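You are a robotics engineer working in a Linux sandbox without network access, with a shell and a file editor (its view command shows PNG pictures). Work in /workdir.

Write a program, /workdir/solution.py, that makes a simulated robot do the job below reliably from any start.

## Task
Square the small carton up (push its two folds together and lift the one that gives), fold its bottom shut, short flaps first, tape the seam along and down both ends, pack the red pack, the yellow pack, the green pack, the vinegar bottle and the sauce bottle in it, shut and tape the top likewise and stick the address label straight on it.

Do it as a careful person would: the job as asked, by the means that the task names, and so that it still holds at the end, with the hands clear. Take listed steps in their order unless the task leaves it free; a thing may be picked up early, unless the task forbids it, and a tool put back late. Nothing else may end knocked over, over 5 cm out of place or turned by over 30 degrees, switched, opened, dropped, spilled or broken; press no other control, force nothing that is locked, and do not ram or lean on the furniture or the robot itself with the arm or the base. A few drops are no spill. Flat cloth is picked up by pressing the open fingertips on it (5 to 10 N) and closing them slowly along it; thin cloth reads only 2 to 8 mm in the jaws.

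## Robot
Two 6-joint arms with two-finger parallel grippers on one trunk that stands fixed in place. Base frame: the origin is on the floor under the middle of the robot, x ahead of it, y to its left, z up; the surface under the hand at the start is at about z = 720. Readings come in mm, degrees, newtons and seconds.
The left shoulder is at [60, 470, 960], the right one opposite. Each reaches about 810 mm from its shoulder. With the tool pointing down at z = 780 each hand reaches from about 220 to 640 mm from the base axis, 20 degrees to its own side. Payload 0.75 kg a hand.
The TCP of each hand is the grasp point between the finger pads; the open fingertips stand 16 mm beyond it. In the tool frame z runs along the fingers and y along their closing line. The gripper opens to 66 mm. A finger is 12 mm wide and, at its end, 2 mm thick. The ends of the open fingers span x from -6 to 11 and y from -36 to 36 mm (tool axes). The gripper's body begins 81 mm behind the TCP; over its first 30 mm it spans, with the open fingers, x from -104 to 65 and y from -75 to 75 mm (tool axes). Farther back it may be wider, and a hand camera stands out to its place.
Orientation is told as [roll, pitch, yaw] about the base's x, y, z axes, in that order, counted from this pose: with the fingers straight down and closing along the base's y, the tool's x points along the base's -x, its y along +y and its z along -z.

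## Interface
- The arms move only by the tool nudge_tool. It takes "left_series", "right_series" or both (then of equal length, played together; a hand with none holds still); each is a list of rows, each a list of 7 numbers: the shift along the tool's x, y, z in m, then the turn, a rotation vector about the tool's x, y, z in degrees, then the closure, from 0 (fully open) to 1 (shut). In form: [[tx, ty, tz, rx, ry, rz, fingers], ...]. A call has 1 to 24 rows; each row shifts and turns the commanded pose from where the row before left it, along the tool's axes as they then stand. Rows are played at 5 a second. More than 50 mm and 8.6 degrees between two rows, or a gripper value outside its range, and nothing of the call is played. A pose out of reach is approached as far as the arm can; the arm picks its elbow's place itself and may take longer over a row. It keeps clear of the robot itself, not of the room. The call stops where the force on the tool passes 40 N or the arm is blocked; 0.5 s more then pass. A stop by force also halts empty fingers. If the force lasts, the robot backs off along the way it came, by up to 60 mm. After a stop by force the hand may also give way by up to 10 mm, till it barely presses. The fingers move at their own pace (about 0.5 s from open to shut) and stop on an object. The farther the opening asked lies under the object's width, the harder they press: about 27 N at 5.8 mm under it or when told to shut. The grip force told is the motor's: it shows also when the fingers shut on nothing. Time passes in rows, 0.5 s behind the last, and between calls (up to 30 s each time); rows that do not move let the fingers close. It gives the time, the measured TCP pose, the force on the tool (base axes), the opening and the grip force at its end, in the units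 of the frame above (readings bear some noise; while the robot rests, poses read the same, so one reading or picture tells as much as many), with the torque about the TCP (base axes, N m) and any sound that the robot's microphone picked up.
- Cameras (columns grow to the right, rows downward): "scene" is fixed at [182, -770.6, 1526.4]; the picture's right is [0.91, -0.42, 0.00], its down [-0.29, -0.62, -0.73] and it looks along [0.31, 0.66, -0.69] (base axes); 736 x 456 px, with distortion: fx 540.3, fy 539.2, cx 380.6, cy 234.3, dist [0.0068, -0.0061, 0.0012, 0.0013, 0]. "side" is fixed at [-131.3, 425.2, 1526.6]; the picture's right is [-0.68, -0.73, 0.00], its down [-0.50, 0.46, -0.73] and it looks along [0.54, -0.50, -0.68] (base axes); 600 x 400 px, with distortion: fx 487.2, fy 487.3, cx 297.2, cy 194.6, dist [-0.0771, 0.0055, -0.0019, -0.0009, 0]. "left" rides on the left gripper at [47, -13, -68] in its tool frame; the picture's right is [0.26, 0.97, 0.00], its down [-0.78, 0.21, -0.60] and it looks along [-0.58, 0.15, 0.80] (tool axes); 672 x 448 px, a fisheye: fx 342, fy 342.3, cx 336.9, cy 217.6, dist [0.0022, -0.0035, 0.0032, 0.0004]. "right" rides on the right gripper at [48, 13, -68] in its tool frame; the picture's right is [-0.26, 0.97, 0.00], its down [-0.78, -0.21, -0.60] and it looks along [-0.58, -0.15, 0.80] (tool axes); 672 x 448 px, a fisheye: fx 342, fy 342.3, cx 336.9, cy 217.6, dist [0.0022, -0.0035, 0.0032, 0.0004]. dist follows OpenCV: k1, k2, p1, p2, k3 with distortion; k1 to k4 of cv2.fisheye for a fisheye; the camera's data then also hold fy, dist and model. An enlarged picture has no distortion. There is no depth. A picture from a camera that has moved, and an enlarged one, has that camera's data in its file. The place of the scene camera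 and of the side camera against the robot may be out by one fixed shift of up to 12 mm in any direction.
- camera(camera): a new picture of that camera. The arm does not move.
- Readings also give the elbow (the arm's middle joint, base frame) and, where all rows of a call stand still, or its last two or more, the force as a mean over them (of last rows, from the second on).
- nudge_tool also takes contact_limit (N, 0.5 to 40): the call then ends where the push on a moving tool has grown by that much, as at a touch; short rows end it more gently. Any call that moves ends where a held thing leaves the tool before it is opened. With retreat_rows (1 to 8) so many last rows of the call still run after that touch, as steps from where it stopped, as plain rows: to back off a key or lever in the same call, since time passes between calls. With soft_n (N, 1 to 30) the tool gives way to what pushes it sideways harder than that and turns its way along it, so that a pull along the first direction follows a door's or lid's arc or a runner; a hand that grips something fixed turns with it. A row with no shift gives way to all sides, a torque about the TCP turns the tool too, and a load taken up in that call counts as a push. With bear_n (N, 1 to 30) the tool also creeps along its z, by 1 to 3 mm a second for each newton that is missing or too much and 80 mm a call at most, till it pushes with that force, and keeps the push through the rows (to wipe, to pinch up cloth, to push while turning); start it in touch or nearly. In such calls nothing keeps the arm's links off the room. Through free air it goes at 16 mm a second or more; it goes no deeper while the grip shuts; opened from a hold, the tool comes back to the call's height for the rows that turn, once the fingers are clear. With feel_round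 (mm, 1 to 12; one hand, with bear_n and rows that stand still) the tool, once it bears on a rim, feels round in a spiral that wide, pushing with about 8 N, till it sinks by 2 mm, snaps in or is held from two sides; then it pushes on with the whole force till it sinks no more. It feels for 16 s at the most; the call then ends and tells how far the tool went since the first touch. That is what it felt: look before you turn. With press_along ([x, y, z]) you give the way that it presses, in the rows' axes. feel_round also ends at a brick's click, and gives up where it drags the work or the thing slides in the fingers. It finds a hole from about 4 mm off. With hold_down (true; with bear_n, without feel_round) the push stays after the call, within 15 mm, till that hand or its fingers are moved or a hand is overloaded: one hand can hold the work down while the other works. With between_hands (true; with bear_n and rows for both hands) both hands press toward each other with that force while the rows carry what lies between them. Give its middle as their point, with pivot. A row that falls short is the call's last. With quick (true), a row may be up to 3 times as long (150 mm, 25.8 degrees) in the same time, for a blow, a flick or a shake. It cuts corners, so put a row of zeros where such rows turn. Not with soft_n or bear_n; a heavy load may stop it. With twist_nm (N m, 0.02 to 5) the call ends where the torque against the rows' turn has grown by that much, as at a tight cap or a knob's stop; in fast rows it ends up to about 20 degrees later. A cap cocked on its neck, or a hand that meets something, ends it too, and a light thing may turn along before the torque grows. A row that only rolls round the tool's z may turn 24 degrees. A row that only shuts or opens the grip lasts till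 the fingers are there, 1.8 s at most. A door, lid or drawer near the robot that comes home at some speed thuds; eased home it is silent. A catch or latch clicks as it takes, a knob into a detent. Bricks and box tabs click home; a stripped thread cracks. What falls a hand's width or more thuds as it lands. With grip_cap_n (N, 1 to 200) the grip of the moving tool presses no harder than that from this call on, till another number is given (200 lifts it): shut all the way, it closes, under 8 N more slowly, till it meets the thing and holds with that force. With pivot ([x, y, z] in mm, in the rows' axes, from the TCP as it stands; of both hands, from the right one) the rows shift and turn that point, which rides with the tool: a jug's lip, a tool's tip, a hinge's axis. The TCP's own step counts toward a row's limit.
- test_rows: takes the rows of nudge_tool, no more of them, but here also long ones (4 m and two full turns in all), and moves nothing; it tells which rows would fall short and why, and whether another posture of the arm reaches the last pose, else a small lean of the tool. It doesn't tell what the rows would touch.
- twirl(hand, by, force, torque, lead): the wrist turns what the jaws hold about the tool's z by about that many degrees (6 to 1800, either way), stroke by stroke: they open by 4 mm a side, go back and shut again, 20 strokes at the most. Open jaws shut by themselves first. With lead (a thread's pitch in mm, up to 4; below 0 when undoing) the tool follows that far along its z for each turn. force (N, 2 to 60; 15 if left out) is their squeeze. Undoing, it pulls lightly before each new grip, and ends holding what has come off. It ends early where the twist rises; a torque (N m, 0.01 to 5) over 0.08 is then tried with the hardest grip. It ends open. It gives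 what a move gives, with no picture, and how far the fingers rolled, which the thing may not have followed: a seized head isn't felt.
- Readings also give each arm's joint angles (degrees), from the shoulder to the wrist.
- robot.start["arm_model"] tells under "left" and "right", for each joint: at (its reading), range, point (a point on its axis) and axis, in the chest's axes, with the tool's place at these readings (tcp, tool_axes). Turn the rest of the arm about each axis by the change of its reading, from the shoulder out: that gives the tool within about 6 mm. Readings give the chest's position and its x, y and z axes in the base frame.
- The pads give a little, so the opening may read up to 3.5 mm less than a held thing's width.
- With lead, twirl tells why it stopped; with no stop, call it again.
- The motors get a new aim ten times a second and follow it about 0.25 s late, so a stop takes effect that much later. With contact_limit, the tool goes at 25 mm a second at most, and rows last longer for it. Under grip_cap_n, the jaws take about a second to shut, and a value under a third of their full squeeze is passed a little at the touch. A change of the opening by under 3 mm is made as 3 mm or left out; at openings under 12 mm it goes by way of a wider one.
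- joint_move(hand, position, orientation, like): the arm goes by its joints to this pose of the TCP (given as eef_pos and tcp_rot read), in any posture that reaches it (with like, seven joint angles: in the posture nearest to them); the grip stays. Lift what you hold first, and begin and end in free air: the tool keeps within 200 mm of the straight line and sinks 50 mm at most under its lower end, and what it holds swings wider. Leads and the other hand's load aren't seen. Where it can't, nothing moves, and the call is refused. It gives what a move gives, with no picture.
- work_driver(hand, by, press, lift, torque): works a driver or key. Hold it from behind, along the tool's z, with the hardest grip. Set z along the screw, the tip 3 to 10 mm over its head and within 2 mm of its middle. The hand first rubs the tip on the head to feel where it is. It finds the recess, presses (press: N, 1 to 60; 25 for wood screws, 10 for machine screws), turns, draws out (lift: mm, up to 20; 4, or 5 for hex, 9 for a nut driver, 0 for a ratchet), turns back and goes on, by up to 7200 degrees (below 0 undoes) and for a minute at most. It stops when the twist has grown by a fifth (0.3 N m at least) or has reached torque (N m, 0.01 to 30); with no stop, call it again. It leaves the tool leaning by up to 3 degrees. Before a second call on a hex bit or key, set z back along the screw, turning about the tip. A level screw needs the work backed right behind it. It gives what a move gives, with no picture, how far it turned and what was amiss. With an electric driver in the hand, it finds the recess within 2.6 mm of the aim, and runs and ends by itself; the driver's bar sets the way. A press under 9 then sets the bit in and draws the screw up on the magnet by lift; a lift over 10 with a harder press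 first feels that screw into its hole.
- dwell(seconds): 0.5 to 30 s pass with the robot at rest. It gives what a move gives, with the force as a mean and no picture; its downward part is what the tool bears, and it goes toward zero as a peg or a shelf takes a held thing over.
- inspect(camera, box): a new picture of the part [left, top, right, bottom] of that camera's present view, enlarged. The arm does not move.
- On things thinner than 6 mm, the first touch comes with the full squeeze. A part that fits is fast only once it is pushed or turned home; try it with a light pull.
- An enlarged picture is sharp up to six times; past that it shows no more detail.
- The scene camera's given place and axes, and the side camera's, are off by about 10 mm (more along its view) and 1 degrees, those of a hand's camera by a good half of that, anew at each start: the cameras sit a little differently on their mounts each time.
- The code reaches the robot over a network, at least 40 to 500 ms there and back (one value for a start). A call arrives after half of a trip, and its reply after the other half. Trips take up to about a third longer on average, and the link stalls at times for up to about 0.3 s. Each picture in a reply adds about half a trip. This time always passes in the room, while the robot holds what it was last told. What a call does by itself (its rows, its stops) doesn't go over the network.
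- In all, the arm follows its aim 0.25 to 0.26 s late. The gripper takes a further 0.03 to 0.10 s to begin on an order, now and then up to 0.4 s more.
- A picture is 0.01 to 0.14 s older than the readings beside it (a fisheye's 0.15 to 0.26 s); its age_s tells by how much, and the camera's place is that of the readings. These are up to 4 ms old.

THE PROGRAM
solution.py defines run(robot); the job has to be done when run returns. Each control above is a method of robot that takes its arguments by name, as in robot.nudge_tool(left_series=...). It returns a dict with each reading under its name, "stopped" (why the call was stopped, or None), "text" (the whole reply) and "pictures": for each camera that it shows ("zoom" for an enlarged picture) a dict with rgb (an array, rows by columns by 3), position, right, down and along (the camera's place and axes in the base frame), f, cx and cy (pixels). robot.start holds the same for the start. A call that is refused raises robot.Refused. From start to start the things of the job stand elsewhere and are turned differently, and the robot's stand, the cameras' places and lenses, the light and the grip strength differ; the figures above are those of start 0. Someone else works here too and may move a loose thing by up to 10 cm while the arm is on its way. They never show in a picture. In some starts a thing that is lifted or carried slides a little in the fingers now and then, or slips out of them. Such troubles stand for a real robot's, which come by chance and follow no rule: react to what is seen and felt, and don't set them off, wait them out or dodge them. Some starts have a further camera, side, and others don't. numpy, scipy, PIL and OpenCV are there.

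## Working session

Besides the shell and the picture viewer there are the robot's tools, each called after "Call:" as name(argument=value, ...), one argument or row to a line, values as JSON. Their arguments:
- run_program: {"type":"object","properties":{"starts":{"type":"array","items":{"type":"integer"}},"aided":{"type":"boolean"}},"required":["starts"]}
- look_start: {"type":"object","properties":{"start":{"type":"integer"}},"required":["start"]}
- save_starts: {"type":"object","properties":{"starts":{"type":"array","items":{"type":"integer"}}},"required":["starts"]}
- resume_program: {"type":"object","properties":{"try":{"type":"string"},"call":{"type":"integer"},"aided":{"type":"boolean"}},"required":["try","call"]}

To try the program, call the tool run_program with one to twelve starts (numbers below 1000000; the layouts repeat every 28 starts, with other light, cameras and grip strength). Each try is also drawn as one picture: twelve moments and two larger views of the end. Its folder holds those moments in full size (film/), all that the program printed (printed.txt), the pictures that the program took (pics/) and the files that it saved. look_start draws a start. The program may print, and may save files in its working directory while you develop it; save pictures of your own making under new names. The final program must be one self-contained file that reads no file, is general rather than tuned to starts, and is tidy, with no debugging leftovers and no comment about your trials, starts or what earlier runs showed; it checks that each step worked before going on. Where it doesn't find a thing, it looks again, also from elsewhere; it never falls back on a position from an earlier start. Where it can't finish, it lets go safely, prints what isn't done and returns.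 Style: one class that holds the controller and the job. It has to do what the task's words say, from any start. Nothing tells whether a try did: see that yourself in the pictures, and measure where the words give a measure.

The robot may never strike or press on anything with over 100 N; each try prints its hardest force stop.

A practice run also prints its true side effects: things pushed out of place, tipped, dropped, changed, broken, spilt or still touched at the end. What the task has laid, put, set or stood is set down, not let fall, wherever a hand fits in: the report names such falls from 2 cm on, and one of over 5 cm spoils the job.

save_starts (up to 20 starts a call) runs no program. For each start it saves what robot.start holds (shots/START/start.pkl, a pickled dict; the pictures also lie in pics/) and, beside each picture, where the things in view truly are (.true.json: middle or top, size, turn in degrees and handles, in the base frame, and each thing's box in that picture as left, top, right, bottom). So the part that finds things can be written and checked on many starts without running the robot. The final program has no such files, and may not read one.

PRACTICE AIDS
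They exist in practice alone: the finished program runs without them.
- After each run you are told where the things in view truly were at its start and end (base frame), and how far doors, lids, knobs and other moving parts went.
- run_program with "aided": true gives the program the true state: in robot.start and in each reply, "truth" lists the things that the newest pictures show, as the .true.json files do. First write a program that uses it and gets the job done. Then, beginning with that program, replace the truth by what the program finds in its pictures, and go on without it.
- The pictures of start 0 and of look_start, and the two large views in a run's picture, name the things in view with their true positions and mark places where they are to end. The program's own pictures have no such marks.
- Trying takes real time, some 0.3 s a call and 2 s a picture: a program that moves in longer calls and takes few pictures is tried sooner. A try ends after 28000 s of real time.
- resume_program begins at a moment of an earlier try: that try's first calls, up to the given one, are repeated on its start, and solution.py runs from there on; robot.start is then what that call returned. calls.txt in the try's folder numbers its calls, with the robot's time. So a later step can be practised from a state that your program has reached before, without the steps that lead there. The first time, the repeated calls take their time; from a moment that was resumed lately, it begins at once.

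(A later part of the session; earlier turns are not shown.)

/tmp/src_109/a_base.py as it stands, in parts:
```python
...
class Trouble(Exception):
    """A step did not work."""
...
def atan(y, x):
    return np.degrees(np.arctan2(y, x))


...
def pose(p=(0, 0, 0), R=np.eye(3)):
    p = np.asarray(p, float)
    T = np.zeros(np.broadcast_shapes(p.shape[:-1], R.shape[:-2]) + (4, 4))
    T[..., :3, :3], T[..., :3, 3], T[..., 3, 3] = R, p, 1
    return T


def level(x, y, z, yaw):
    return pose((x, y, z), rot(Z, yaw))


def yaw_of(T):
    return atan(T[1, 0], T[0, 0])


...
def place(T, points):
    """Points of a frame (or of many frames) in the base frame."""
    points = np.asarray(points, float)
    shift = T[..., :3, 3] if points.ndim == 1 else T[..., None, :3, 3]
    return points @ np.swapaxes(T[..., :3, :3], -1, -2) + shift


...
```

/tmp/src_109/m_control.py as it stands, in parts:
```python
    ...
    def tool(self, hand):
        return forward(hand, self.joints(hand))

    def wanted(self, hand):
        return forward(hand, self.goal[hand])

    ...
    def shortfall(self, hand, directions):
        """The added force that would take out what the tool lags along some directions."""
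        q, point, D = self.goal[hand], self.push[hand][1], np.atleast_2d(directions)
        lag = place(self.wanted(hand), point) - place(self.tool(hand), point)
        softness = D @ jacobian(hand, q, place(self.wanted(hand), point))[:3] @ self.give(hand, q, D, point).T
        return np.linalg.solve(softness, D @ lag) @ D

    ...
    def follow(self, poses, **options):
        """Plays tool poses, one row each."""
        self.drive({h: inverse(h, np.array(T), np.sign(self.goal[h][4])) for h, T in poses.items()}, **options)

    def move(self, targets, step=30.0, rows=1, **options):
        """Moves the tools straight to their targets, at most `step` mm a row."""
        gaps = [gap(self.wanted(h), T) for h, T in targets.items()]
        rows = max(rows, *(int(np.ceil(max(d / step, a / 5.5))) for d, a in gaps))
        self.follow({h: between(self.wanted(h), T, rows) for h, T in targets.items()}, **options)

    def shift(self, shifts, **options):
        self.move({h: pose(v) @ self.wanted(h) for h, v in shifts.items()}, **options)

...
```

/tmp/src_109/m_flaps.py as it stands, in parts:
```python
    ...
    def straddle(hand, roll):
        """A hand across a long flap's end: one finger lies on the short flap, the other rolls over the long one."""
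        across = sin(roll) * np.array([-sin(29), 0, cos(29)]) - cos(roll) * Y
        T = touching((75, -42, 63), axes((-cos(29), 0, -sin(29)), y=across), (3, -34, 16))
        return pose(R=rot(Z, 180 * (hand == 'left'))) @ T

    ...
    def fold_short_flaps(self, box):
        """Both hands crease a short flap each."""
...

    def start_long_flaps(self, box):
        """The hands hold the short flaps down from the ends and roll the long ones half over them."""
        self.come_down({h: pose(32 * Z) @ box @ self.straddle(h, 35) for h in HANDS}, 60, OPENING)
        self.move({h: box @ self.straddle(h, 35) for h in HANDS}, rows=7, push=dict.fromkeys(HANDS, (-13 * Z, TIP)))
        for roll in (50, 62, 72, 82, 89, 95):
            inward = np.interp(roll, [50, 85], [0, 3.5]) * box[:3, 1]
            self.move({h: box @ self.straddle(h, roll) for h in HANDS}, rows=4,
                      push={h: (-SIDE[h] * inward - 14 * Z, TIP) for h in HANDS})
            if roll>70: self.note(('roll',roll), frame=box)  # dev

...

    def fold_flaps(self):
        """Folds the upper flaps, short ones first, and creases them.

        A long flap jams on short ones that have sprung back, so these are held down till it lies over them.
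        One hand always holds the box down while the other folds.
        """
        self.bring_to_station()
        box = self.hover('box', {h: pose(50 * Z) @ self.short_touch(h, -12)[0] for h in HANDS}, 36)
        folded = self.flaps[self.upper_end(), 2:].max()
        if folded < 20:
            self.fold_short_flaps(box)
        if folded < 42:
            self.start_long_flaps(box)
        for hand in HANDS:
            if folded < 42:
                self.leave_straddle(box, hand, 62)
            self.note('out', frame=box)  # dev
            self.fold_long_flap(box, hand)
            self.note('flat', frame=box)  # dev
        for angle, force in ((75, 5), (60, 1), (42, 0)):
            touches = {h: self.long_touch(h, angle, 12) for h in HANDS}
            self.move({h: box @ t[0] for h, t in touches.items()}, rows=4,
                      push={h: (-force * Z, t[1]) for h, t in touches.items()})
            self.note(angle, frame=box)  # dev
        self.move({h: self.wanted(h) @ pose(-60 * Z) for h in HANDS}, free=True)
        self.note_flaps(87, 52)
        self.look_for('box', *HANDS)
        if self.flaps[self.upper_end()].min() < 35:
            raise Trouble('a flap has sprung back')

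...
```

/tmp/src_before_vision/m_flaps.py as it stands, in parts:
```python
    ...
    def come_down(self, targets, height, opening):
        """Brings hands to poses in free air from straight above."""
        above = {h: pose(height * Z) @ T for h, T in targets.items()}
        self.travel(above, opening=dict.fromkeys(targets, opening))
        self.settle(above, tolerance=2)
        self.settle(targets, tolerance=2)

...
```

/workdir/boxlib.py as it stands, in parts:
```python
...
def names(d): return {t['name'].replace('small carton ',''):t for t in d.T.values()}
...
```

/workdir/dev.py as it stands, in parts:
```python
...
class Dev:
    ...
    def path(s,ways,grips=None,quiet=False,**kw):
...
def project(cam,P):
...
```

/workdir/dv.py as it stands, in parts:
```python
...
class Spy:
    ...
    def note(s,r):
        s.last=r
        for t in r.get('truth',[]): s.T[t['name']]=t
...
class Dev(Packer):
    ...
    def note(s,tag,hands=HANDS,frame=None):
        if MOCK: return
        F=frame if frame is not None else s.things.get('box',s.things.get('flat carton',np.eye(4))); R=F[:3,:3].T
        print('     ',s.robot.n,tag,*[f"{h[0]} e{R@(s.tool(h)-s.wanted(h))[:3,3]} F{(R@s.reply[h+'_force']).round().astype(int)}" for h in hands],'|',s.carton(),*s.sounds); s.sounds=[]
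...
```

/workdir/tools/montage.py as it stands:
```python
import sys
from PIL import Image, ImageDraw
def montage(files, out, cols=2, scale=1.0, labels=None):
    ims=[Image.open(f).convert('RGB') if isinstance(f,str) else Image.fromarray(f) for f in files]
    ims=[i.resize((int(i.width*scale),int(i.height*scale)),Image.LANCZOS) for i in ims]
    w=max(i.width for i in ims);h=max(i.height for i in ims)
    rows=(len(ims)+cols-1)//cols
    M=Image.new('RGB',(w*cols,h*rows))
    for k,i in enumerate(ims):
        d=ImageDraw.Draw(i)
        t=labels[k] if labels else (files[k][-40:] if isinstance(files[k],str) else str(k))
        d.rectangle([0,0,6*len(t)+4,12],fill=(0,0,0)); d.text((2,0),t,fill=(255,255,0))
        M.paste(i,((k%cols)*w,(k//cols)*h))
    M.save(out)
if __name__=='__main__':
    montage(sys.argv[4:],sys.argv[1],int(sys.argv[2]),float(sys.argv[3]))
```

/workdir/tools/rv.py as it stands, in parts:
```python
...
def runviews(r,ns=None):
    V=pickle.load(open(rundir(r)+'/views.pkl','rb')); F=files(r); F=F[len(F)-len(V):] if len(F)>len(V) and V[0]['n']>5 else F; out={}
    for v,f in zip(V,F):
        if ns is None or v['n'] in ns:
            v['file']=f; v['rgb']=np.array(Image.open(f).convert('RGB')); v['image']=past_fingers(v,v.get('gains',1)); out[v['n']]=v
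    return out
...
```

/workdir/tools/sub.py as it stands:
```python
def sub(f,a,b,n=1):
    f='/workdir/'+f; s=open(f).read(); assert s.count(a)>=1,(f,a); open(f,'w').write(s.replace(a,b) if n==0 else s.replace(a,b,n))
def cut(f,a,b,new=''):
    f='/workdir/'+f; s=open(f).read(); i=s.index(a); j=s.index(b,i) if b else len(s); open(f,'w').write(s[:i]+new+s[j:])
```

```bash
cd /workdir; cat tools/rv.py; sed -n '428,436p' runs/110_start241/log.txt | cut -c1-150; sed -n '384,390p' runs/110_start244/log.txt | cut -c1-150
```

```text
import sys,pickle,glob; sys.path.insert(0,'/workdir'); sys.path.insert(0,'/workdir/tools')
from dv import *
from PIL import Image
from montage import montage
def rundir(r): return sorted(glob.glob(f'/workdir/runs/{r}*'))[0] if '/' not in r else r
def files(r): return [f for f in sorted(glob.glob(rundir(r)+'/pics/*.png'),key=lambda f:int(f.split('/')[-1].split('_')[0])) if '/000_' not in f and ('left' in f or 'right' in f)]
def runviews(r,ns=None):
    V=pickle.load(open(rundir(r)+'/views.pkl','rb')); F=files(r); F=F[len(F)-len(V):] if len(F)>len(V) and V[0]['n']>5 else F; out={}
    for v,f in zip(V,F):
        if ns is None or v['n'] in ns:
            v['file']=f; v['rgb']=np.array(Image.open(f).convert('RGB')); v['image']=past_fingers(v,v.get('gains',1)); out[v['n']]=v
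    return out
if __name__=='__main__':
    ns=[int(a) for a in sys.argv[4:]]; V=runviews(sys.argv[1],ns); montage([V[n]['rgb'] for n in ns],'/workdir/view/m.png',int(sys.argv[2]),float(sys.argv[3]),[str(n) for n in ns])
   at call 1087 in tape_seam
Trouble in taping the top: the tape does not lie along the seam and down both ends
   saw box [1096, 1097] 0.26 at [ 387 -100  790] -40 moved [ 1.2  0.1 -1. ] 1.1 err [0.8 5.9 0.3] 1.6 sh 0 [90 90 90 90 90 90 90 90] | btf:90 ftf:90 l
   saw gun [1101, 1104] 0.22 at [ 557 -485  720] 13 moved [ 8.  -0.4 -0.5] -0.1 err [7.4 4.2 0.4] 1.2
room 24 0
      G 1107  tool [ 528.9 -365.3  932.9] w 66.0 g 0.1 F [ 1. -0.  2.] gun in tool [-221.1   14.4   21.5] [550.0, -489.0, 749.0] 12.0 0 [720.0, 778.0]
      G 1108  tool [ 516.8 -510.5  814.2] w 66.0 g 0.1 F [1. 0. 1.] gun in tool [-23.2 -13.2  71.5] [550.0, -489.0, 749.0] 12.0 0 [720.0, 778.0]
      G 1109  tool [ 519.3 -512.1  814.8] w 66.0 g 0.0 F [-2.  1.  2.] gun in tool [-25.2 -15.4  70.3] [550.0, -489.0, 749.0] 12.0 0 [720.0, 778.0]
      G 1110  tool [ 519.7 -512.   813.7] w 66.0 g 0.1 F [-4.  0.  1.] gun in tool [-24.7 -15.5  69.2] [550.0, -489.0, 749.0] 12.0 0 [720.0, 778.0]
   at call 949 in tape_seam
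Trouble in taping the top: the tape does not lie along the seam and down both ends
   saw box [958, 959] 0.26 at [ 375 -144  793] -41 moved [ 0.2  0.2 -0.7] 0.5 err [-0.1  3.7  3. ] 0.8 sh 0 [90 90 90 90 90 90 90 90] | btf:90 ftf:90 
   saw gun [963, 966] 0.21 at [ 515 -510  724] 13 moved [5.8 2.3 0.2] 0.0 err [2.4 5.6 4.5] 1.6
room 28 0
      G 969  tool [ 498.  -392.6  925.3] w 66.0 g 0.0 F [ 0. -0.  2.] gun in tool [-214.5   14.6   18.1] [513.0, -516.0, 749.0] 11.0 0 [720.0, 778.0]
      G 970  tool [ 475.4 -534.3  816.2] w 66.0 g 0.1 F [ 0. -1.  1.] gun in tool [-22.3  -9.4  75.4] [513.0, -516.0, 749.0] 11.0 0 [720.0, 778.0]
```

```bash
cd /workdir; cat > /tmp/tp.py <<'E'
import sys; sys.path.insert(0,'/workdir/tools')
from rv import *
ims=[];names=[]
def strip(r,ns):
    V=runviews(r,ns)
    for n in ns:
        v=V[n]; t=v['truth'].get('small carton front top flap'); box=v['things']['box']
        B=level(*box[:2,3],box[2,3],yaw_of(box))
        s=np.arange(-185,185,.6); w=np.arange(-60,60,.6); S,W=np.meshgrid(s,w)
        P=np.stack([np.clip(S,-111,111),W,69-np.clip(np.abs(S)-111,0,99)],-1).reshape(-1,3)
        px=project(v,place(B,P)) if 'project' in dir(job) else None
        px=px[0] if isinstance(px,tuple) else px
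        im=cv2.remap(v['rgb'],px[:,0].reshape(S.shape).astype(np.float32),px[:,1].reshape(S.shape).astype(np.float32),cv2.INTER_LINEAR)
        im[100,::8]=(0,0,255); ims.append(im); names.append(f'{r} {n}')
for a in sys.argv[1:]:
    r,ns=a.split(':'); strip(r,[int(x) for x in ns.split(',')])
montage(ims,'/workdir/view/m.png',2,1,names)
E
grep -n "^def " src/c_optics.py; python3 /tmp/tp.py 110_start241:1096,1097 110_start244:958,959 110_start224:996,997 110_start240:358,359
```

```text
3:def pixels(view, points):
12:def sight_lines(view, uv):
21:def features(view):
29:def matches(first, second):
39:def sample(image, uv):
47:def along(segments, spacing):
57:def cross_sections(view, image, points, ways, reach):
66:def peaks(strength):Traceback (most recent call last):
  File "/tmp/tp.py", line 16, in <module>
    r,ns=a.split(':'); strip(r,[int(x) for x in ns.split(',')])
                       ~~~~~^^^^^^^^^^^^^^^^^^^^^^^^^^^^^^^^^^^
  File "/tmp/tp.py", line 13, in strip
    im=cv2.remap(v['rgb'],px[:,0].reshape(S.shape).astype(np.float32),px[:,1].reshape(S.shape).astype(np.float32),cv2.INTER_LINEAR)
                          ~~^^^^^
TypeError: 'NoneType' object is not subscriptable
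```

```bash
cd /workdir; sed -i "s/px=project(v,place(B,P)) if 'project' in dir(job) else None/px=job.pixels(v,place(B,P))/" /tmp/tp.py; python3 /tmp/tp.py 110_start241:1096,1097 110_start244:958,959 110_start224:996,997 110_start240:358,359
```

```text
(no output)
```

View /workdir/view/m.png

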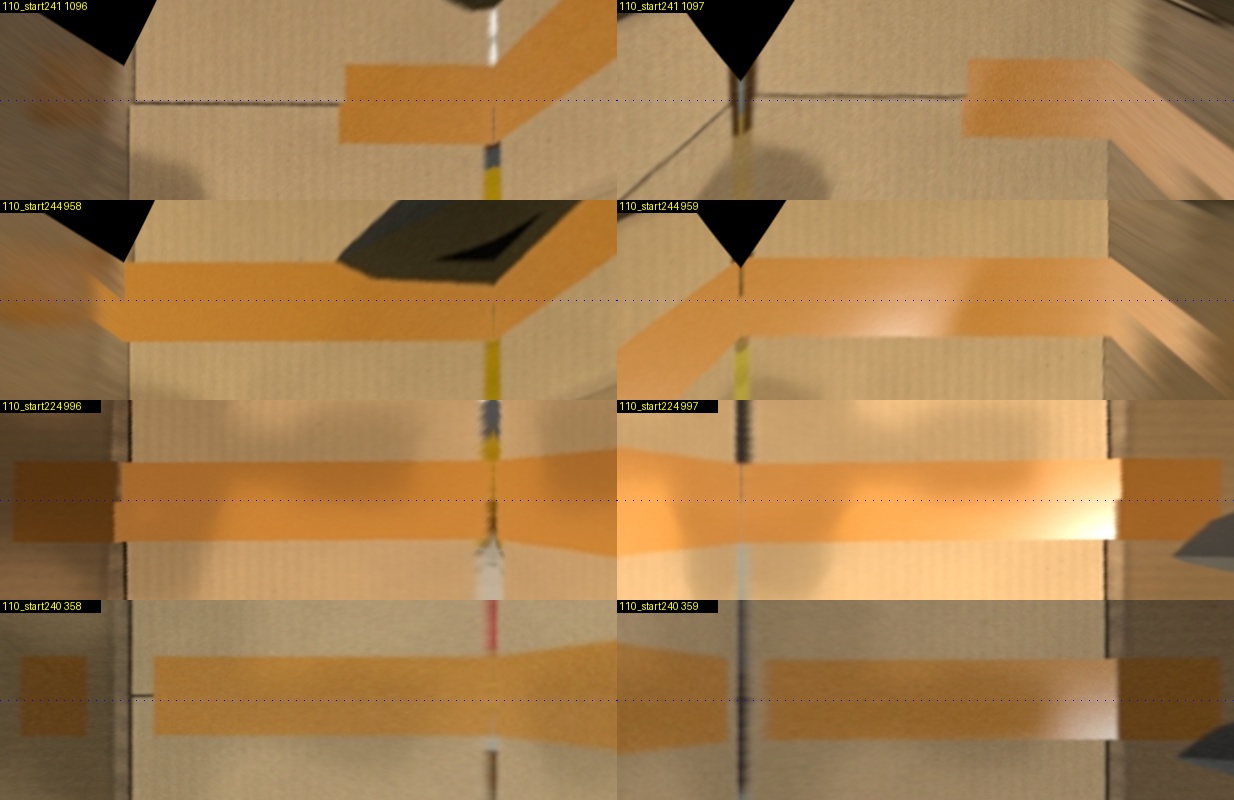

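```bash
cd /workdir; cat > /tmp/ed.py <<'E'
import sys; sys.path.insert(0,'/workdir/tools')
from sub import *
F='src/m_flaps.py'
cut(F,"    def start_long_flaps(self, box):","    def fold_flaps(self):",'''    def start_long_flaps(self, stands):
        """The hands hold the short flaps down from the ends and roll the long ones half over them."""
        self.come_down({h: pose(32 * Z) @ stands[h] @ self.straddle(h, 35) for h in HANDS}, 60, OPENING)
        self.move({h: stands[h] @ self.straddle(h, 35) for h in HANDS}, rows=7,
                  push=dict.fromkeys(HANDS, (-13 * Z, TIP)))
        for roll in (50, 62, 72, 82, 89, 95):
            inward = np.interp(roll, [50, 85], [0, 3.5])
            self.move({h: stands[h] @ self.straddle(h, roll) for h in HANDS}, rows=4,
                      push={h: (-SIDE[h] * inward * stands[h][:3, 1] - 14 * Z, TIP) for h in HANDS})
            if roll>70: self.note(('roll',roll), frame=stands['left'])  # dev

    def leave_straddle(self, stand, hand):
        self.move({hand: stand @ self.straddle(hand, 62)}, rows=5, push={hand: (-6 * Z, TIP)})
        self.move({hand: pose(4 * Z) @ stand @ self.straddle(hand, 62)}, rows=3, push={hand: NO_PUSH})
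        self.move({hand: self.wanted(hand) @ pose(-80 * Z)}, step=10)
        self.shift({hand: 50 * Z}, free=True)

    def push_long_flap(self, box, hand, bearing):
        """Pushes a long flap over; False if it jams. The pad also bears down along it, so that the box stays."""
        angle, extra = 14.0, 0.0
        for _ in range(14):
            angle = min(angle + 9, 90)
            T, tip, normal = self.long_touch(hand, angle)
            normal = box[:3, :3] @ normal
            force = np.interp(angle, [22, 48], [0, 8]) + extra
            down = min(bearing, tan(90 - angle)) * np.cross(SIDE[hand] * box[:3, 0], normal)
            self.move({hand: box @ T}, rows=3, push={hand: (force * (normal + down), tip)})
            at = place(inv(box) @ self.tool(hand), tip)
            reached = atan(75 - SIDE[hand] * at[1], at[2] - 68) + 2
            extra = np.clip(extra + 0.7 * self.shortfall(hand, normal) @ normal, -4, 7)
            self.note(('long', round(angle), round(reached), round(extra), round(np.hypot(75 - SIDE[hand] * at[1], at[2] - 68))), [hand], frame=box)  # dev
            if reached > 82:
                return True
            angle = min(angle, reached + 2)
        return False

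    def fold_long_flap(self, box, hand):
        """Folds a long flap flat and stays on it.

        If the pad slides too far toward the hinge, the flap wedges between the fingers; it is then begun anew.
        """
        self.come_down({hand: box @ self.long_touch(hand, 8)[0]}, 55, 36)
        for bearing in (0.5, 0.25, 0.1):
            if self.push_long_flap(box, hand, bearing):
                break
            self.move({hand: box @ self.long_touch(hand, 14)[0]}, rows=8, push={hand: NO_PUSH})
        else:
            raise Trouble('a long flap does not fold')
        self.follow({hand: [box @ self.long_touch(hand, 90, width)[0] for width in (30, 24, 18, 12, 12)]},
                    opening={hand: [30, 24, 18, 12, 12]}, push={hand: (-17 * Z, TIP)})

''')
sub(F,'''        if folded < 20:
            self.fold_short_flaps(box)
        if folded < 42:
            self.start_long_flaps(box)
        for hand in HANDS:
            if folded < 42:
                self.leave_straddle(box, hand, 62)
''','''        stands = {h: box @ pose(-SIDE[h] * np.clip(folded - 12, 0, 22) * Y) for h in HANDS}
        if folded < 20:
            self.fold_short_flaps(box)
        if folded < 40:
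            self.start_long_flaps(stands)
        for hand in HANDS:
            if folded < 40:
                self.leave_straddle(stands[hand], hand)
''')
sub(F,'''        One hand always holds the box down while the other folds.
''','''        Where the long flaps already lean in, the hands reach in past their edges. One hand always holds the box
        down while the other folds.
''')
E
python3 /tmp/ed.py; tools/sol <<'E'
class D(Dev):
    short=0
    def long_touch(s,hand,angle,opening=36):
        T,tip,n=Dev.long_touch(s,hand,angle,opening); k=SIDE[hand]
        return pose(-s.short*(-sin(angle)*k*Y+cos(angle)*Z))@T,tip,n
    def push_long_flap(s,box,hand,bearing):
        s.k=getattr(s,'k',0)+1; print('PUSH',s.k,hand,bearing)
        s.short=9 if s.k in(1,2) else 0
        r=Dev.push_long_flap(s,box,hand,.6 if s.k in (1,2) else bearing); s.short=0
        if s.k==1: raise Trouble('provoked')
        return r
@guard
def run(robot):
    d=D(robot,'/workdir/runs/110_start235/s3.pkl'); d.go(last=4)
E
```

```text
(no output)
```

Call:
resume_program(
  try="110_start235",
  call=153,
  aided=true,
)

```text
start 235: the program ran to its end; ended at 542 s after 187 calls; force stops 0; side effects: none; picture: runs/112_start235/film.png
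truly, at the start (base frame, mm): small carton middle [480.0, -29.0, 722.0], turned -87.0 degrees; red pack middle [507.0, 184.0, 782.0], turned -17.0 degrees; small carton inside top [418.0, -32.0, 798.0], turned -87.0 degrees; yellow pack middle [525.0, 257.0, 782.0], turned -14.0 degrees; green pack middle [544.0, 330.0, 782.0], turned -11.0 degrees; vinegar bottle middle [606.0, 190.0, 772.0], turned -14.0 degrees; sauce bottle middle [628.0, 277.0, 772.0], turned -14.0 degrees; address label middle [454.0, -372.0, 795.0], turned -85.0 degrees; small carton left bottom flap middle [376.0, 2.0, 728.0], turned to 0.0 degrees (shut 90.0, open 0.0); sampler tray middle [564.0, 247.0, 727.0], turned -14.0 degrees; small carton front bottom flap middle [374.0, -34.0, 722.0], turned to 0.0 degrees (shut 90.0, open 0.0); small carton left wall middle [478.0, 6.0, 728.0], turned to 2.0 degrees (shut 90.0, open 0.0); small carton back bottom flap middle [380.0, -183.0, 731.0], turned to 0.0 degrees (shut 90.0, open 0.0); small carton right bottom flap middle [386.0, -218.0, 724.0], turned to -0.0 degrees (shut 90.0, open 0.0); small carton left top flap middle [581.0, 11.0, 728.0], turned to 0.0 degrees (shut 90.0, open 0.0); small carton back wall middle [487.0, -179.0, 731.0], turned to 178.0 degrees (shut 90.0, open 0.0)
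truly, at the end (base frame, mm): small carton middle [319.0, -154.0, 864.0], turned -43.0 degrees; red pack middle [507.0, 184.0, 782.0], turned -17.0 degrees; small carton inside top [371.0, -97.0, 926.0], turned -43.0 degrees; yellow pack middle [525.0, 257.0, 782.0], turned -14.0 degrees; green pack middle [544.0, 330.0, 782.0], turned -11.0 degrees; vinegar bottle middle [606.0, 190.0, 772.0], turned -14.0 degrees; sauce bottle middle [628.0, 277.0, 772.0], turned -14.0 degrees; address label middle [454.0, -372.0, 795.0], turned -85.0 degrees; small carton back bottom flap middle [403.0, -62.0, 956.0], turned to 50.4 degrees (shut 90.0, open 0.0); small carton front bottom flap middle [338.0, -133.0, 957.0], turned to 48.6 degrees (shut 90.0, open 0.0); small carton right bottom flap middle [425.0, -147.0, 930.0], turned to 87.0 degrees (shut 90.0, open 0.0); small carton left bottom flap middle [316.0, -47.0, 930.0], turned to 86.9 degrees (shut 90.0, open 0.0); small carton back wall middle [423.0, -41.0, 864.0], turned to 90.1 degrees (shut 90.0, open 0.0); small carton right wall middle [453.0, -173.0, 864.0], turned to 89.9 degrees (shut 90.0, open 0.0); small carton left wall middle [288.0, -21.0, 864.0], turned to 89.9 degrees (shut 90.0, open 0.0); small carton back top flap middle [423.0, -41.0, 758.0], turned to 0.6 degrees (shut 90.0, open 0.0)
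truly, parts that move: small carton left bottom flap turns from 90 (shut) to 0 (open) degrees: 0 at the start, 0 to 99.9 on the way, 86.9 at the end; small carton front bottom flap turns from 90 (shut) to 0 (open) degrees: 0 at the start, -0.3 to 90.3 on the way, 48.6 at the end; small carton left wall turns from 90 (shut) to 0 (open) degrees: 2 at the start, 2 to 91.6 on the way, 89.9 at the end; small carton back bottom flap turns from 90 (shut) to 0 (open) degrees: 0 at the start, -0.1 to 90.3 on the way, 50.4 at the end; small carton right bottom flap turns from 90 (shut) to 0 (open) degrees: -0 at the start, -0 to 99.4 on the way, 87 at the end; small carton left top flap turns from 90 (shut) to 0 (open) degrees: 0 at the start, 0 to 0 on the way, 0 at the end; small carton back wall turns from 90 (shut) to 0 (open) degrees: 178 at the start, 88.4 to 178 on the way, 90.1 at the end; small carton right wall turns from 90 (shut) to 0 (open) degrees: 87 at the start, 87 to 91.6 on the way, 89.9 at the end
```

```bash
cd /workdir; cut -c1-165 runs/112_start235/log.txt | grep -v "('roll', [78]" | head -95
```

```text
== 3 folding the bottom call 153 t 245 cpu 1
room 15 0
   saw box [158, 159] 0.22 at [382 -84 861] -39 moved [-0.1  1.6 -2.8] -0.4 err [ 7.8  5.7 -2.6] 1.1 sh 4 [ 0 -3 -1  0 -2 -5  0 -2] | lw:87 rw:87
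      174 short l e[-1.4 -2.3 -0.1] F[ 2 -1  6] r e[3.7 0.4 2.9] F[1 0 4] | lbf:100 lw:88 rbf:97 rw:88 c[326, -148, 864] -41 90
      190 ('roll', 95) l e[-1.5 -9.2  0.8] F[-1  1 15] r e[1.3 2.1 0.3] F[ 0 -3 13] | bbf:45 fbf:46 lbf:96 lw:88 rbf:97 rw:88 c[324, -149, 864] -41 90
      194 out l e[ 1.2 -0.4 -0.1] F[ 1  0 -2] r e[1.  2.8 0.5] F[ 0 -4 12] | bbf:20 fbf:47 lbf:88 lw:88 rbf:96 rw:88 c[324, -149, 864] -41 90
PUSH 1 left 0.5
      202 ('long', 23, 21, 0, 49) l e[1.1 1.2 1.4] F[1 2 4] | bbf:21 fbf:47 lbf:88 lw:88 rbf:96 rw:88 c[324, -148, 864] -41 90
      203 ('long', 32, 26, 1, 43) l e[ 1.3  6.  -2.3] F[-1  3  4] | bbf:26 fbf:47 lbf:88 lw:88 rbf:96 rw:88 c[324, -148, 864] -41 90
      204 ('long', 37, 29, 2, 38) l e[ 1.2  8.9 -5. ] F[-1  4  6] | bbf:30 fbf:47 lbf:88 lw:88 rbf:96 rw:88 c[324, -149, 864] -41 90
      205 ('long', 40, 33, 3, 35) l e[ 1.3 10.8 -7.4] F[-2  6  7] | bbf:34 fbf:48 lbf:88 lw:88 rbf:96 rw:88 c[324, -149, 864] -41 90
   STOP 206 stopped in row 1 (left hand): the held thing left the tool; the commanded pose is now the measured one
   at call 206 in drive < follow < move < push_long_flap < push_long_flap < fold_long_flap < fold_flaps
Trouble in folding the bottom: a move ended early (stopped in row 1 (left hand): the held thing left the tool; the commanded pose is now the measured one)
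   saw box [215, 216] 0.27 at [383 -88 863] -41 moved [ 0.7 -3.8  1.5] -2.1 err [10.4  4.7 -1. ] -0.0 sh 0 [-4 -2 -3  1 87 87 23 20] | bbf:20 btf:2 fbf:25 lbf:88 lw:
room 22 0
   saw box [224, 225] 0.22 at [383 -87 864] -42 moved [0.4 0.4 0.8] -0.6 err [10.2  5.6 -0.2] -0.6 sh 0 [-3 -1 -3  1 86 88 21 20] | bbf:20 fbf:25 lbf:88 lw:88 rbf:88
      238 ('roll', 95) l e[ -2.4 -11.6  -1.4] F[ 1  0 11] r e[ 0.3  3.1 -1.2] F[-1 -5 13] | bbf:46 fbf:46 lbf:96 lw:88 rbf:96 rw:88 c[321, -151, 864] -42 90
      242 out l e[-0.9 -1.1  1.8] F[ 1 -1 -2] r e[ 0.3  3.6 -1. ] F[ 1 -1 14] | bbf:24 fbf:46 lbf:88 lw:89 rbf:96 rw:89 c[322, -151, 864] -42 90
PUSH 2 left 0.5
      251 ('long', 23, 26, 0, 49) l e[-0.1 -3.2 -0.2] F[-5  2  0] | bbf:24 fbf:46 lbf:88 lw:89 rbf:96 rw:89 c[322, -151, 864] -42 90
      252 ('long', 32, 29, 0, 46) l e[ 0.2  2.6 -0.2] F[-1  2  1] | bbf:26 fbf:46 lbf:88 lw:89 rbf:96 rw:89 c[322, -151, 864] -42 90
      253 ('long', 40, 35, 0, 36) l e[ 0.5  8.2 -6.9] F[-3  4  3] | bbf:32 fbf:46 lbf:88 lw:89 rbf:96 rw:89 c[321, -151, 864] -42 90
      254 ('long', 46, 39, 1, 34) l e[ 0.6 11.3 -6.2] F[-1  4  9] | bbf:32 fbf:23 lbf:86 lw:88 rbf:96 rw:88 c[320, -152, 864] -42 90
      255 ('long', 50, 40, 2, 34) l e[ 0.9 13.1 -3.9] F[-3  5 14] | bbf:32 fbf:23 lbf:86 lw:88 rbf:96 rw:88 c[320, -152, 864] -42 90
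      256 ('long', 51, 41, 4, 34) l e[ 1.1 12.7 -4.3] F[-4  5 14] | bbf:33 fbf:23 lbf:86 lw:88 rbf:96 rw:88 c[320, -153, 864] -42 90
      257 ('long', 52, 41, 5, 34) l e[ 1.2 12.9 -3.7] F[-3  5 16] | bbf:33 fbf:23 lbf:86 lw:88 rbf:96 rw:88 c[320, -153, 864] -42 90
      258 ('long', 52, 42, 6, 34) l e[ 1.3 13.1 -3.4] F[-2  6 17] | bbf:33 fbf:23 lbf:86 lw:88 rbf:96 rw:88 c[320, -153, 864] -42 90
      259 ('long', 53, 42, 7, 34) l e[ 1.3 13.1 -3.3] F[-1  6 19] | bbf:33 fbf:23 lbf:86 lw:88 rbf:96 rw:88 c[320, -153, 864] -42 90
      260 ('long', 53, 43, 7, 33) l e[ 1.2 13.3 -4. ] F[-3  5 18] | bbf:33 fbf:23 lbf:86 lw:88 rbf:96 rw:88 c[320, -153, 864] -42 90
      261 ('long', 54, 43, 7, 33) l e[ 1.2 13.6 -3.5] F[-3  5 20] | bbf:33 fbf:23 lbf:86 lw:88 rbf:96 rw:88 c[320, -153, 864] -42 90
      262 ('long', 54, 43, 7, 33) l e[ 1.2 13.6 -3.4] F[-4  5 19] | bbf:33 fbf:23 lbf:86 lw:88 rbf:96 rw:88 c[320, -153, 864] -42 90
      263 ('long', 54, 43, 7, 33) l e[ 1.2 13.6 -3.5] F[-4  5 20] | bbf:33 fbf:23 lbf:86 lw:88 rbf:96 rw:88 c[320, -153, 864] -42 90
      264 ('long', 54, 43, 7, 33) l e[ 1.2 13.6 -3.5] F[-4  5 20] | bbf:33 fbf:23 lbf:86 lw:88 rbf:96 rw:88 c[320, -153, 864] -42 90
   STOP 265 stopped in row 5 (left hand): the held thing left the tool; the commanded pose is now the measured one
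   at call 265 in drive < follow < move < fold_long_flap < fold_flaps
Trouble in folding the bottom: a move ended early (stopped in row 5 (left hand): the held thing left the tool; the commanded pose is now the measured one)
   saw box [274, 275] 0.30 at [378 -88 864] -41 moved [-5.1 -0.8  0.2] 0.1 err [ 6.2  6.7 -0.1] 0.5 sh 0 [-2 -1 -2  0 86 87 22 22] | bbf:23 btf:1 fbf:23 lbf:83 lw:90
room 19 0
   saw box [283, 284] 0.22 at [377 -90 864] -42 moved [-0.8 -2.3 -0.3] -0.4 err [ 5.   4.8 -0.4] 0.1 sh 0 [-3 -1 -2  1 87 87 23 21] | bbf:23 fbf:23 lbf:83 lw:90 rbf:
      297 ('roll', 95) l e[ -2.1 -13.9  -1.8] F[ 1  1 11] r e[-0.9  2.1 -1.3] F[ 0 -2 12] | bbf:23 fbf:47 lbf:96 lw:91 rbf:96 rw:91 c[319, -153, 864] -44 90
      301 out l e[-0.  -2.7  3.5] F[ 1 -1 -2] r e[-1.2  3.4 -1. ] F[-1 -2 12] | bbf:13 fbf:46 lbf:85 lw:92 rbf:95 rw:92 c[320, -152, 864] -44 90
PUSH 3 left 0.5
      307 ('long', 23, 18, 1, 57) l e[1.3 4.6 1.2] F[-5  2  0] | bbf:18 fbf:46 lbf:85 lw:91 rbf:95 rw:91 c[320, -152, 864] -44 90
      308 ('long', 29, 26, 1, 56) l e[2.  3.4 0.5] F[-2  2  2] | bbf:25 fbf:46 lbf:86 lw:91 rbf:95 rw:91 c[319, -153, 864] -43 90
      309 ('long', 37, 33, 2, 49) l e[ 0.6  6.3 -4.7] F[0 4 4] | bbf:33 fbf:46 lbf:86 lw:91 rbf:95 rw:91 c[319, -153, 864] -43 90
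      310 ('long', 44, 43, 2, 48) l e[ 0.1  5.9 -5.2] F[2 4 7] | bbf:42 fbf:46 lbf:87 lw:90 rbf:95 rw:90 c[318, -154, 864] -43 90
      311 ('long', 53, 54, 2, 47) l e[ 0.1  5.5 -5. ] F[5 2 9] | bbf:54 fbf:46 lbf:88 lw:90 rbf:95 rw:90 c[318, -154, 864] -43 90
      312 ('long', 62, 65, 1, 47) l e[-0.1  4.9 -5.7] F[3 0 9] | bbf:67 fbf:46 lbf:88 lw:90 rbf:95 rw:90 c[318, -154, 864] -43 90
      313 ('long', 71, 76, 0, 47) l e[ 0.   4.9 -6. ] F[1 2 8] | bbf:78 fbf:46 lbf:89 lw:90 rbf:95 rw:90 c[318, -154, 864] -43 90
      314 ('long', 80, 84, -1, 46) l e[ 0.1  5.6 -4.2] F[0 1 9] | bbf:86 fbf:46 lbf:90 lw:90 rbf:95 rw:90 c[318, -154, 864] -43 90
      315 flat l e[-0.3  0.8  1.3] F[ 1  0 20] r e[-1.2  3.2 -1.3] F[ 1 -1 12] | bbf:90 btf:1 fbf:46 lbf:90 lw:90 rbf:95 rw:90 c[318, -154, 864] -43 90
      319 out l e[-0.5 -0.5  1.6] F[-1  0 19] r e[-0.7  0.6 -4.1] F[ 1  1 -2] | bbf:90 fbf:26 lbf:90 lw:90 rbf:90 rw:90 c[317, -155, 864] -43 90
PUSH 4 right 0.5
      324 ('long', 23, 23, 1, 58) r e[-1.6 -0.2  0.4] F[-1 -5  0] | bbf:90 fbf:29 lbf:90 lw:90 rbf:90 rw:90 c[318, -154, 864] -43 90
      325 ('long', 32, 32, 1, 54) r e[-1.  -1.  -1.9] F[-2 -6  1] | bbf:90 btf:1 fbf:37 lbf:90 lw:90 rbf:90 rw:90 c[318, -154, 864] -43 90
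      326 ('long', 41, 42, -1, 54) r e[-1.1 -0.6 -2.3] F[-2 -6  4] | bbf:90 btf:2 fbf:47 lbf:90 lw:90 rbf:90 rw:90 c[319, -153, 864] -43 90
      327 ('long', 50, 51, -2, 53) r e[-1.1 -0.6 -2.1] F[-1 -5  5] | bbf:90 btf:2 fbf:55 lbf:90 lw:90 rbf:90 rw:90 c[319, -153, 864] -43 90
      328 ('long', 59, 60, -3, 52) r e[-1.1 -0.9 -2.2] F[-1 -6  5] | bbf:90 btf:2 fbf:64 lbf:90 lw:90 rbf:90 rw:90 c[319, -153, 864] -43 90
      329 ('long', 68, 68, -4, 52) r e[-1.3 -1.4 -1.1] F[-1 -7  5] | bbf:90 btf:2 fbf:72 lbf:90 lw:90 rbf:90 rw:90 c[319, -153, 864] -43 90
      330 ('long', 77, 77, -4, 52) r e[-1.3 -1.1 -0.4] F[1 0 9] | bbf:90 btf:2 fbf:80 lbf:90 lw:90 rbf:90 rw:90 c[319, -152, 864] -43 90
      331 ('long', 86, 87, -4, 51) r e[-1.  -1.  -0.8] F[1 1 6] | bbf:90 btf:2 fbf:89 lbf:90 lw:90 rbf:90 rw:90 c[319, -152, 864] -43 90
      332 flat l e[-0.5  0.5  1.5] F[ 3 -1 18] r e[-1.   0.   1.4] F[ 1  5 13] | bbf:90 fbf:90 lbf:90 lw:90 rbf:90 rw:90 c[318, -154, 864] -43 90
      333 75 l e[-1.7 -0.7 -4.8] F[-1  0  0] r e[-0.9 -1.5 -3.1] F[0 1 1] | bbf:82 fbf:81 lbf:89 lw:90 rbf:89 rw:90 c[317, -155, 864] -43 90
      334 60 l e[-0.2  1.4 -2.4] F[ 0  0 -2] r e[-0.9 -0.7  0.2] F[ 1  1 -1] | bbf:65 btf:1 fbf:66 lbf:88 lw:90 rbf:88 rw:90 c[318, -154, 864] -43 90
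      335 42 l e[ 0.2 -1.2 -2.2] F[ 2  0 -2] r e[-0.9 -0.3 -2.1] F[1 5 0] | bbf:53 btf:1 fbf:54 lbf:87 lw:90 rbf:87 rw:90 c[319, -154, 864] -43 90
   saw box [339, 340] 0.28 at [376 -93 863] -42 moved [-1.2 -2.5 -0.2] -0.1 err [ 6.8  5.3 -0.6] 1.0 sh 0 [-3 -1  0  0 87 87 48 50] | bbf:50 btf:1 fbf:49 lbf:87 lw:9
== end call 340 t 542 cpu 34
```

```bash
cd /workdir; cat > /tmp/ed.py <<'E'
import sys; sys.path.insert(0,'/workdir/tools')
from sub import *
F='src/m_flaps.py'
cut(F,"    def push_long_flap(self","        self.follow({hand: [box @ self.long_touch(hand, 90, width)",'''    def push_long_flap(self, box, hand):
        """Pushes a long flap over; False if it jams.

        The pad also bears down along the flap, so that the box stays, but less so as it slides toward the hinge:
        there the flap would wedge between the fingers.
        """
        angle, radius, extra = 14.0, 58.0, 0.0
        for _ in range(14):
            angle = min(angle + 9, 90)
            T, tip, normal = self.long_touch(hand, angle)
            normal = box[:3, :3] @ normal
            force = np.interp(angle, [22, 48], [0, 8]) + extra
            down = min(np.interp(radius, [42, 54], [0, 0.6]), tan(90 - angle))
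            self.move({hand: box @ T}, rows=3,
                      push={hand: (force * (normal + down * np.cross(SIDE[hand] * box[:3, 0], normal)), tip)})
            at = place(inv(box) @ self.tool(hand), tip)
            inward, up = 75 - SIDE[hand] * at[1], at[2] - 68
            reached, radius = atan(inward, up) + 2, np.hypot(inward, up)
            extra = np.clip(extra + 0.7 * self.shortfall(hand, normal) @ normal, -4, 7)
            self.note(('long', round(angle), round(reached), round(extra), round(radius)), [hand], frame=box)  # dev
            if reached > 82:
                return True
            angle = min(angle, reached + 2)
        return False

    def fold_long_flap(self, box, hand):
        """Folds a long flap flat and stays on it."""
        self.come_down({hand: box @ self.long_touch(hand, 8)[0]}, 55, 36)
        for _ in range(3):
            if self.push_long_flap(box, hand):
                break
            self.move({hand: self.tool(hand)}, rows=3, push={hand: NO_PUSH}, opening={hand: 46})
            self.move({hand: box @ self.long_touch(hand, 8, 46)[0]}, rows=6)
            self.move({hand: box @ self.long_touch(hand, 8)[0]}, rows=3, opening={hand: 36})
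        else:
            raise Trouble('a long flap does not fold')
''')
E
python3 /tmp/ed.py; tools/sol <<'E'
class D(Dev):
    short=0
    def long_touch(s,hand,angle,opening=36):
        T,tip,n=Dev.long_touch(s,hand,angle,opening); k=SIDE[hand]
        return pose(-s.short*np.clip((angle-14)/25,0,1)*(-sin(angle)*k*Y+cos(angle)*Z))@T,tip,n
    def push_long_flap(s,box,hand):
        s.k=getattr(s,'k',0)+1; print('PUSH',s.k,hand)
        s.short=13 if s.k in(1,) else 0
        try: return Dev.push_long_flap(s,box,hand)
        finally: s.short=0
@guard
def run(robot):
    d=D(robot,'/workdir/runs/110_start235/s3.pkl'); d.go(last=4)
E
```

```text
(no output)
```

Call:
resume_program(
  try="110_start235",
  call=153,
  aided=true,
)

```text
start 235: the program ran to its end; ended at 363 s after 83 calls; force stops 0; side effects: none; picture: runs/113_start235/film.png
truly, at the start (base frame, mm): small carton middle [480.0, -29.0, 722.0], turned -87.0 degrees; red pack middle [507.0, 184.0, 782.0], turned -17.0 degrees; small carton inside top [418.0, -32.0, 798.0], turned -87.0 degrees; yellow pack middle [525.0, 257.0, 782.0], turned -14.0 degrees; green pack middle [544.0, 330.0, 782.0], turned -11.0 degrees; vinegar bottle middle [606.0, 190.0, 772.0], turned -14.0 degrees; sauce bottle middle [628.0, 277.0, 772.0], turned -14.0 degrees; address label middle [454.0, -372.0, 795.0], turned -85.0 degrees; small carton left bottom flap middle [376.0, 2.0, 728.0], turned to 0.0 degrees (shut 90.0, open 0.0); sampler tray middle [564.0, 247.0, 727.0], turned -14.0 degrees; small carton front bottom flap middle [374.0, -34.0, 722.0], turned to 0.0 degrees (shut 90.0, open 0.0); small carton left wall middle [478.0, 6.0, 728.0], turned to 2.0 degrees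 (shut 90.0, open 0.0); small carton back bottom flap middle [380.0, -183.0, 731.0], turned to 0.0 degrees (shut 90.0, open 0.0); small carton right bottom flap middle [386.0, -218.0, 724.0], turned to -0.0 degrees (shut 90.0, open 0.0); small carton left top flap middle [581.0, 11.0, 728.0], turned to 0.0 degrees (shut 90.0, open 0.0); small carton back wall middle [487.0, -179.0, 731.0], turned to 178.0 degrees (shut 90.0, open 0.0)
truly, at the end (base frame, mm): small carton middle [323.0, -152.0, 864.0], turned -41.0 degrees; red pack middle [507.0, 184.0, 782.0], turned -17.0 degrees; small carton inside top [373.0, -94.0, 926.0], turned -41.0 degrees; yellow pack middle [525.0, 257.0, 782.0], turned -14.0 degrees; green pack middle [544.0, 330.0, 782.0], turned -11.0 degrees; vinegar bottle middle [606.0, 190.0, 772.0], turned -14.0 degrees; sauce bottle middle [628.0, 277.0, 772.0], turned -14.0 degrees; address label middle [454.0, -372.0, 795.0], turned -85.0 degrees; small carton front bottom flap middle [342.0, -130.0, 957.0], turned to 49.1 degrees (shut 90.0, open 0.0); small carton back bottom flap middle [408.0, -63.0, 955.0], turned to 52.7 degrees (shut 90.0, open 0.0); small carton right bottom flap middle [432.0, -143.0, 929.0], turned to 88.7 degrees (shut 90.0, open 0.0); small carton left bottom flap middle [319.0, -49.0, 929.0], turned to 88.7 degrees (shut 90.0, open 0.0); small carton back wall middle [428.0, -40.0, 864.0], turned to 92.5 degrees (shut 90.0, open 0.0); small carton right wall middle [460.0, -169.0, 864.0], turned to 87.5 degrees (shut 90.0, open 0.0); small carton left wall middle [291.0, -23.0, 864.0], turned to 87.5 degrees (shut 90.0, open 0.0); small carton back top flap middle [428.0, -40.0, 758.0], turned to -0.1 degrees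 (shut 90.0, open 0.0)
truly, parts that move: small carton left bottom flap turns from 90 (shut) to 0 (open) degrees: 0 at the start, 0 to 100.9 on the way, 88.7 at the end; small carton front bottom flap turns from 90 (shut) to 0 (open) degrees: 0 at the start, 0 to 90.3 on the way, 49.1 at the end; small carton left wall turns from 90 (shut) to 0 (open) degrees: 2 at the start, 2 to 88.7 on the way, 87.5 at the end; small carton back bottom flap turns from 90 (shut) to 0 (open) degrees: 0 at the start, 0 to 90.3 on the way, 52.7 at the end; small carton right bottom flap turns from 90 (shut) to 0 (open) degrees: -0 at the start, -0 to 99 on the way, 88.7 at the end; small carton left top flap turns from 90 (shut) to 0 (open) degrees: 0 at the start, 0 to 0 on the way, 0 at the end; small carton back wall turns from 90 (shut) to 0 (open) degrees: 178 at the start, 91.3 to 178 on the way, 92.5 at the end; small carton right wall turns from 90 (shut) to 0 (open) degrees: 87 at the start, 87 to 88.7 on the way, 87.5 at the end
```

```bash
cd /workdir; cut -c1-150 runs/113_start235/log.txt | grep -v "('roll', [78]" | head -60 | sed 's/ lw:.*rw:[0-9]*//'
```

```text
== 3 folding the bottom call 153 t 245 cpu 1
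room 15 0
   saw box [159, 160] 0.20 at [381 -85 861] -39 moved [-0.5  0.2 -3.5] -0.3 err [ 7.5  4.2 -3.3] 1.2 sh 4 [ 0 -3 -1  0 -2 -4 -1 -3] |
      175 short l e[-1.  -1.5 -0.3] F[-1  0  4] r e[3.  0.6 3.8] F[1 2 5] | lbf:101 c[326, -149, 864] -41 90
      192 ('roll', 95) l e[-1.7 -8.5  1.5] F[ 1  0 14] r e[-0.6  2.7  1. ] F[-1 -3 14] | bbf:45 fbf:46 lbf:96 c[324, -150, 864] -42
      196 out l e[-0.4 -1.3  1.6] F[ 1  0 -2] r e[-0.6  3.2  1.1] F[ 0 -2 13] | bbf:20 fbf:47 lbf:88 c[325, -150, 864] -42 90
PUSH 1 left
      203 ('long', 23, 19, 1, 54) l e[0.  2.6 2.1] F[0 1 2] | bbf:21 fbf:47 lbf:88 c[325, -150, 864] -42 90
      204 ('long', 30, 25, 1, 44) l e[ 0.6  5.6 -1.8] F[2 2 4] | bbf:26 fbf:47 lbf:88 c[325, -150, 864] -42 90
      205 ('long', 36, 29, 2, 42) l e[-0.1  5.2  0.1] F[1 4 4] | bbf:32 fbf:47 lbf:88 c[325, -150, 864] -42 90
      206 ('long', 40, 36, 3, 43) l e[-0.4  1.9  0.9] F[-1  5  6] | bbf:40 fbf:47 lbf:88 c[325, -150, 864] -42 90
      207 ('long', 47, 46, 3, 42) l e[-0.6  0.3  0. ] F[ 2  6 10] | bbf:50 fbf:47 lbf:88 c[324, -150, 864] -42 90
      208 ('long', 56, 51, 4, 42) l e[-0.8  1.7  3.3] F[-3  6 14] | bbf:54 fbf:47 lbf:88 c[324, -150, 864] -42 90
      209 ('long', 62, 53, 5, 43) l e[-0.8  1.9  5.2] F[-2  6 16] | bbf:57 fbf:47 lbf:88 c[324, -151, 864] -42 90
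      210 ('long', 64, 66, 5, 43) l e[-1.4 -2.2 -1. ] F[ 2  3 13] | bbf:71 fbf:47 lbf:88 c[324, -151, 864] -42 90
      211 ('long', 73, 82, 2, 41) l e[-1.8 -2.  -6.3] F[ 6  2 11] | bbf:90 fbf:47 lbf:90 c[324, -151, 864] -42 90
      212 flat l e[-0.8  4.5  4.3] F[-3  2 22] r e[-0.3  2.4  1. ] F[ 1 -2 15] | bbf:90 btf:-1 fbf:47 lbf:90 c[322, -153, 864] -41 
      216 out l e[-1.2  1.4  4.5] F[-1  1 21] r e[ 0.7  1.2 -6.9] F[-1 -1 -2] | bbf:90 btf:-3 fbf:26 lbf:90 c[320, -155, 864] -41 9
PUSH 2 right
      220 ('long', 23, 22, 1, 57) r e[ 0.2 -1.1 -0.4] F[-1 -6  0] | bbf:90 btf:-2 fbf:34 lbf:90 c[321, -154, 864] -41 90
      221 ('long', 32, 32, 1, 55) r e[ 0.4 -0.6 -1.5] F[ 0 -6  2] | bbf:90 btf:-2 fbf:43 lbf:90 c[321, -154, 864] -41 90
      222 ('long', 41, 43, -2, 53) r e[ 0.2 -0.5 -3.6] F[-2 -7  4] | bbf:90 btf:-1 fbf:53 lbf:90 c[322, -154, 864] -41 90
      223 ('long', 50, 51, -2, 52) r e[ 0.5 -1.8 -2.6] F[-2 -9  4] | bbf:90 btf:-1 fbf:60 lbf:90 c[322, -153, 864] -41 90
      224 ('long', 59, 60, -3, 52) r e[ 0.7 -1.8 -2.4] F[ 0 -7  4] | bbf:90 fbf:68 lbf:90 c[322, -153, 864] -41 90
      225 ('long', 68, 68, -4, 51) r e[ 0.7 -1.9 -1.6] F[-2 -7  4] | bbf:90 fbf:76 lbf:90 c[323, -152, 864] -41 90
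      226 ('long', 77, 78, -4, 51) r e[ 0.7 -1.4 -1.4] F[ 0 -3  6] | bbf:90 fbf:84 lbf:90 c[323, -152, 864] -41 90
      227 ('long', 86, 85, -3, 51) r e[ 0.8 -1.2  0.9] F[ 1 -2  9] | bbf:90 fbf:90 lbf:90 c[323, -152, 864] -41 90
      228 flat l e[-0.9  2.8  4.4] F[ 1 -1 18] r e[0.7 1.1 4.2] F[ 2  6 16] | bbf:90 btf:-2 fbf:90 lbf:90 c[321, -154, 864] -41 90
      229 75 l e[-1.1  1.1 -2.5] F[-3  0  1] r e[ 0.9 -0.2 -3.3] F[0 0 0] | bbf:82 btf:-2 fbf:85 lbf:90 c[320, -155, 864] -41 90
      230 60 l e[ 1.3  1.9 -1.3] F[ 1  0 -2] r e[ 0.8  0.4 -0.3] F[ 0  0 -1] | bbf:64 btf:-2 fbf:70 lbf:89 c[321, -154, 864] -41 90
      231 42 l e[ 0.4 -1.  -0.8] F[ 1 -1 -2] r e[ 1.1 -0.  -0.4] F[2 6 0] | bbf:53 fbf:56 lbf:89 c[323, -152, 864] -41 90
   saw box [235, 236] 0.27 at [382 -93 863] -41 moved [ 0.7 -7.8  2.7] -1.8 err [10.3  2.  -0.6] 0.4 sh 0 [-4  0 -1 -2 87 87 47 52] | bbf:53 fbf:49 lb
== end call 236 t 363 cpu 6
```

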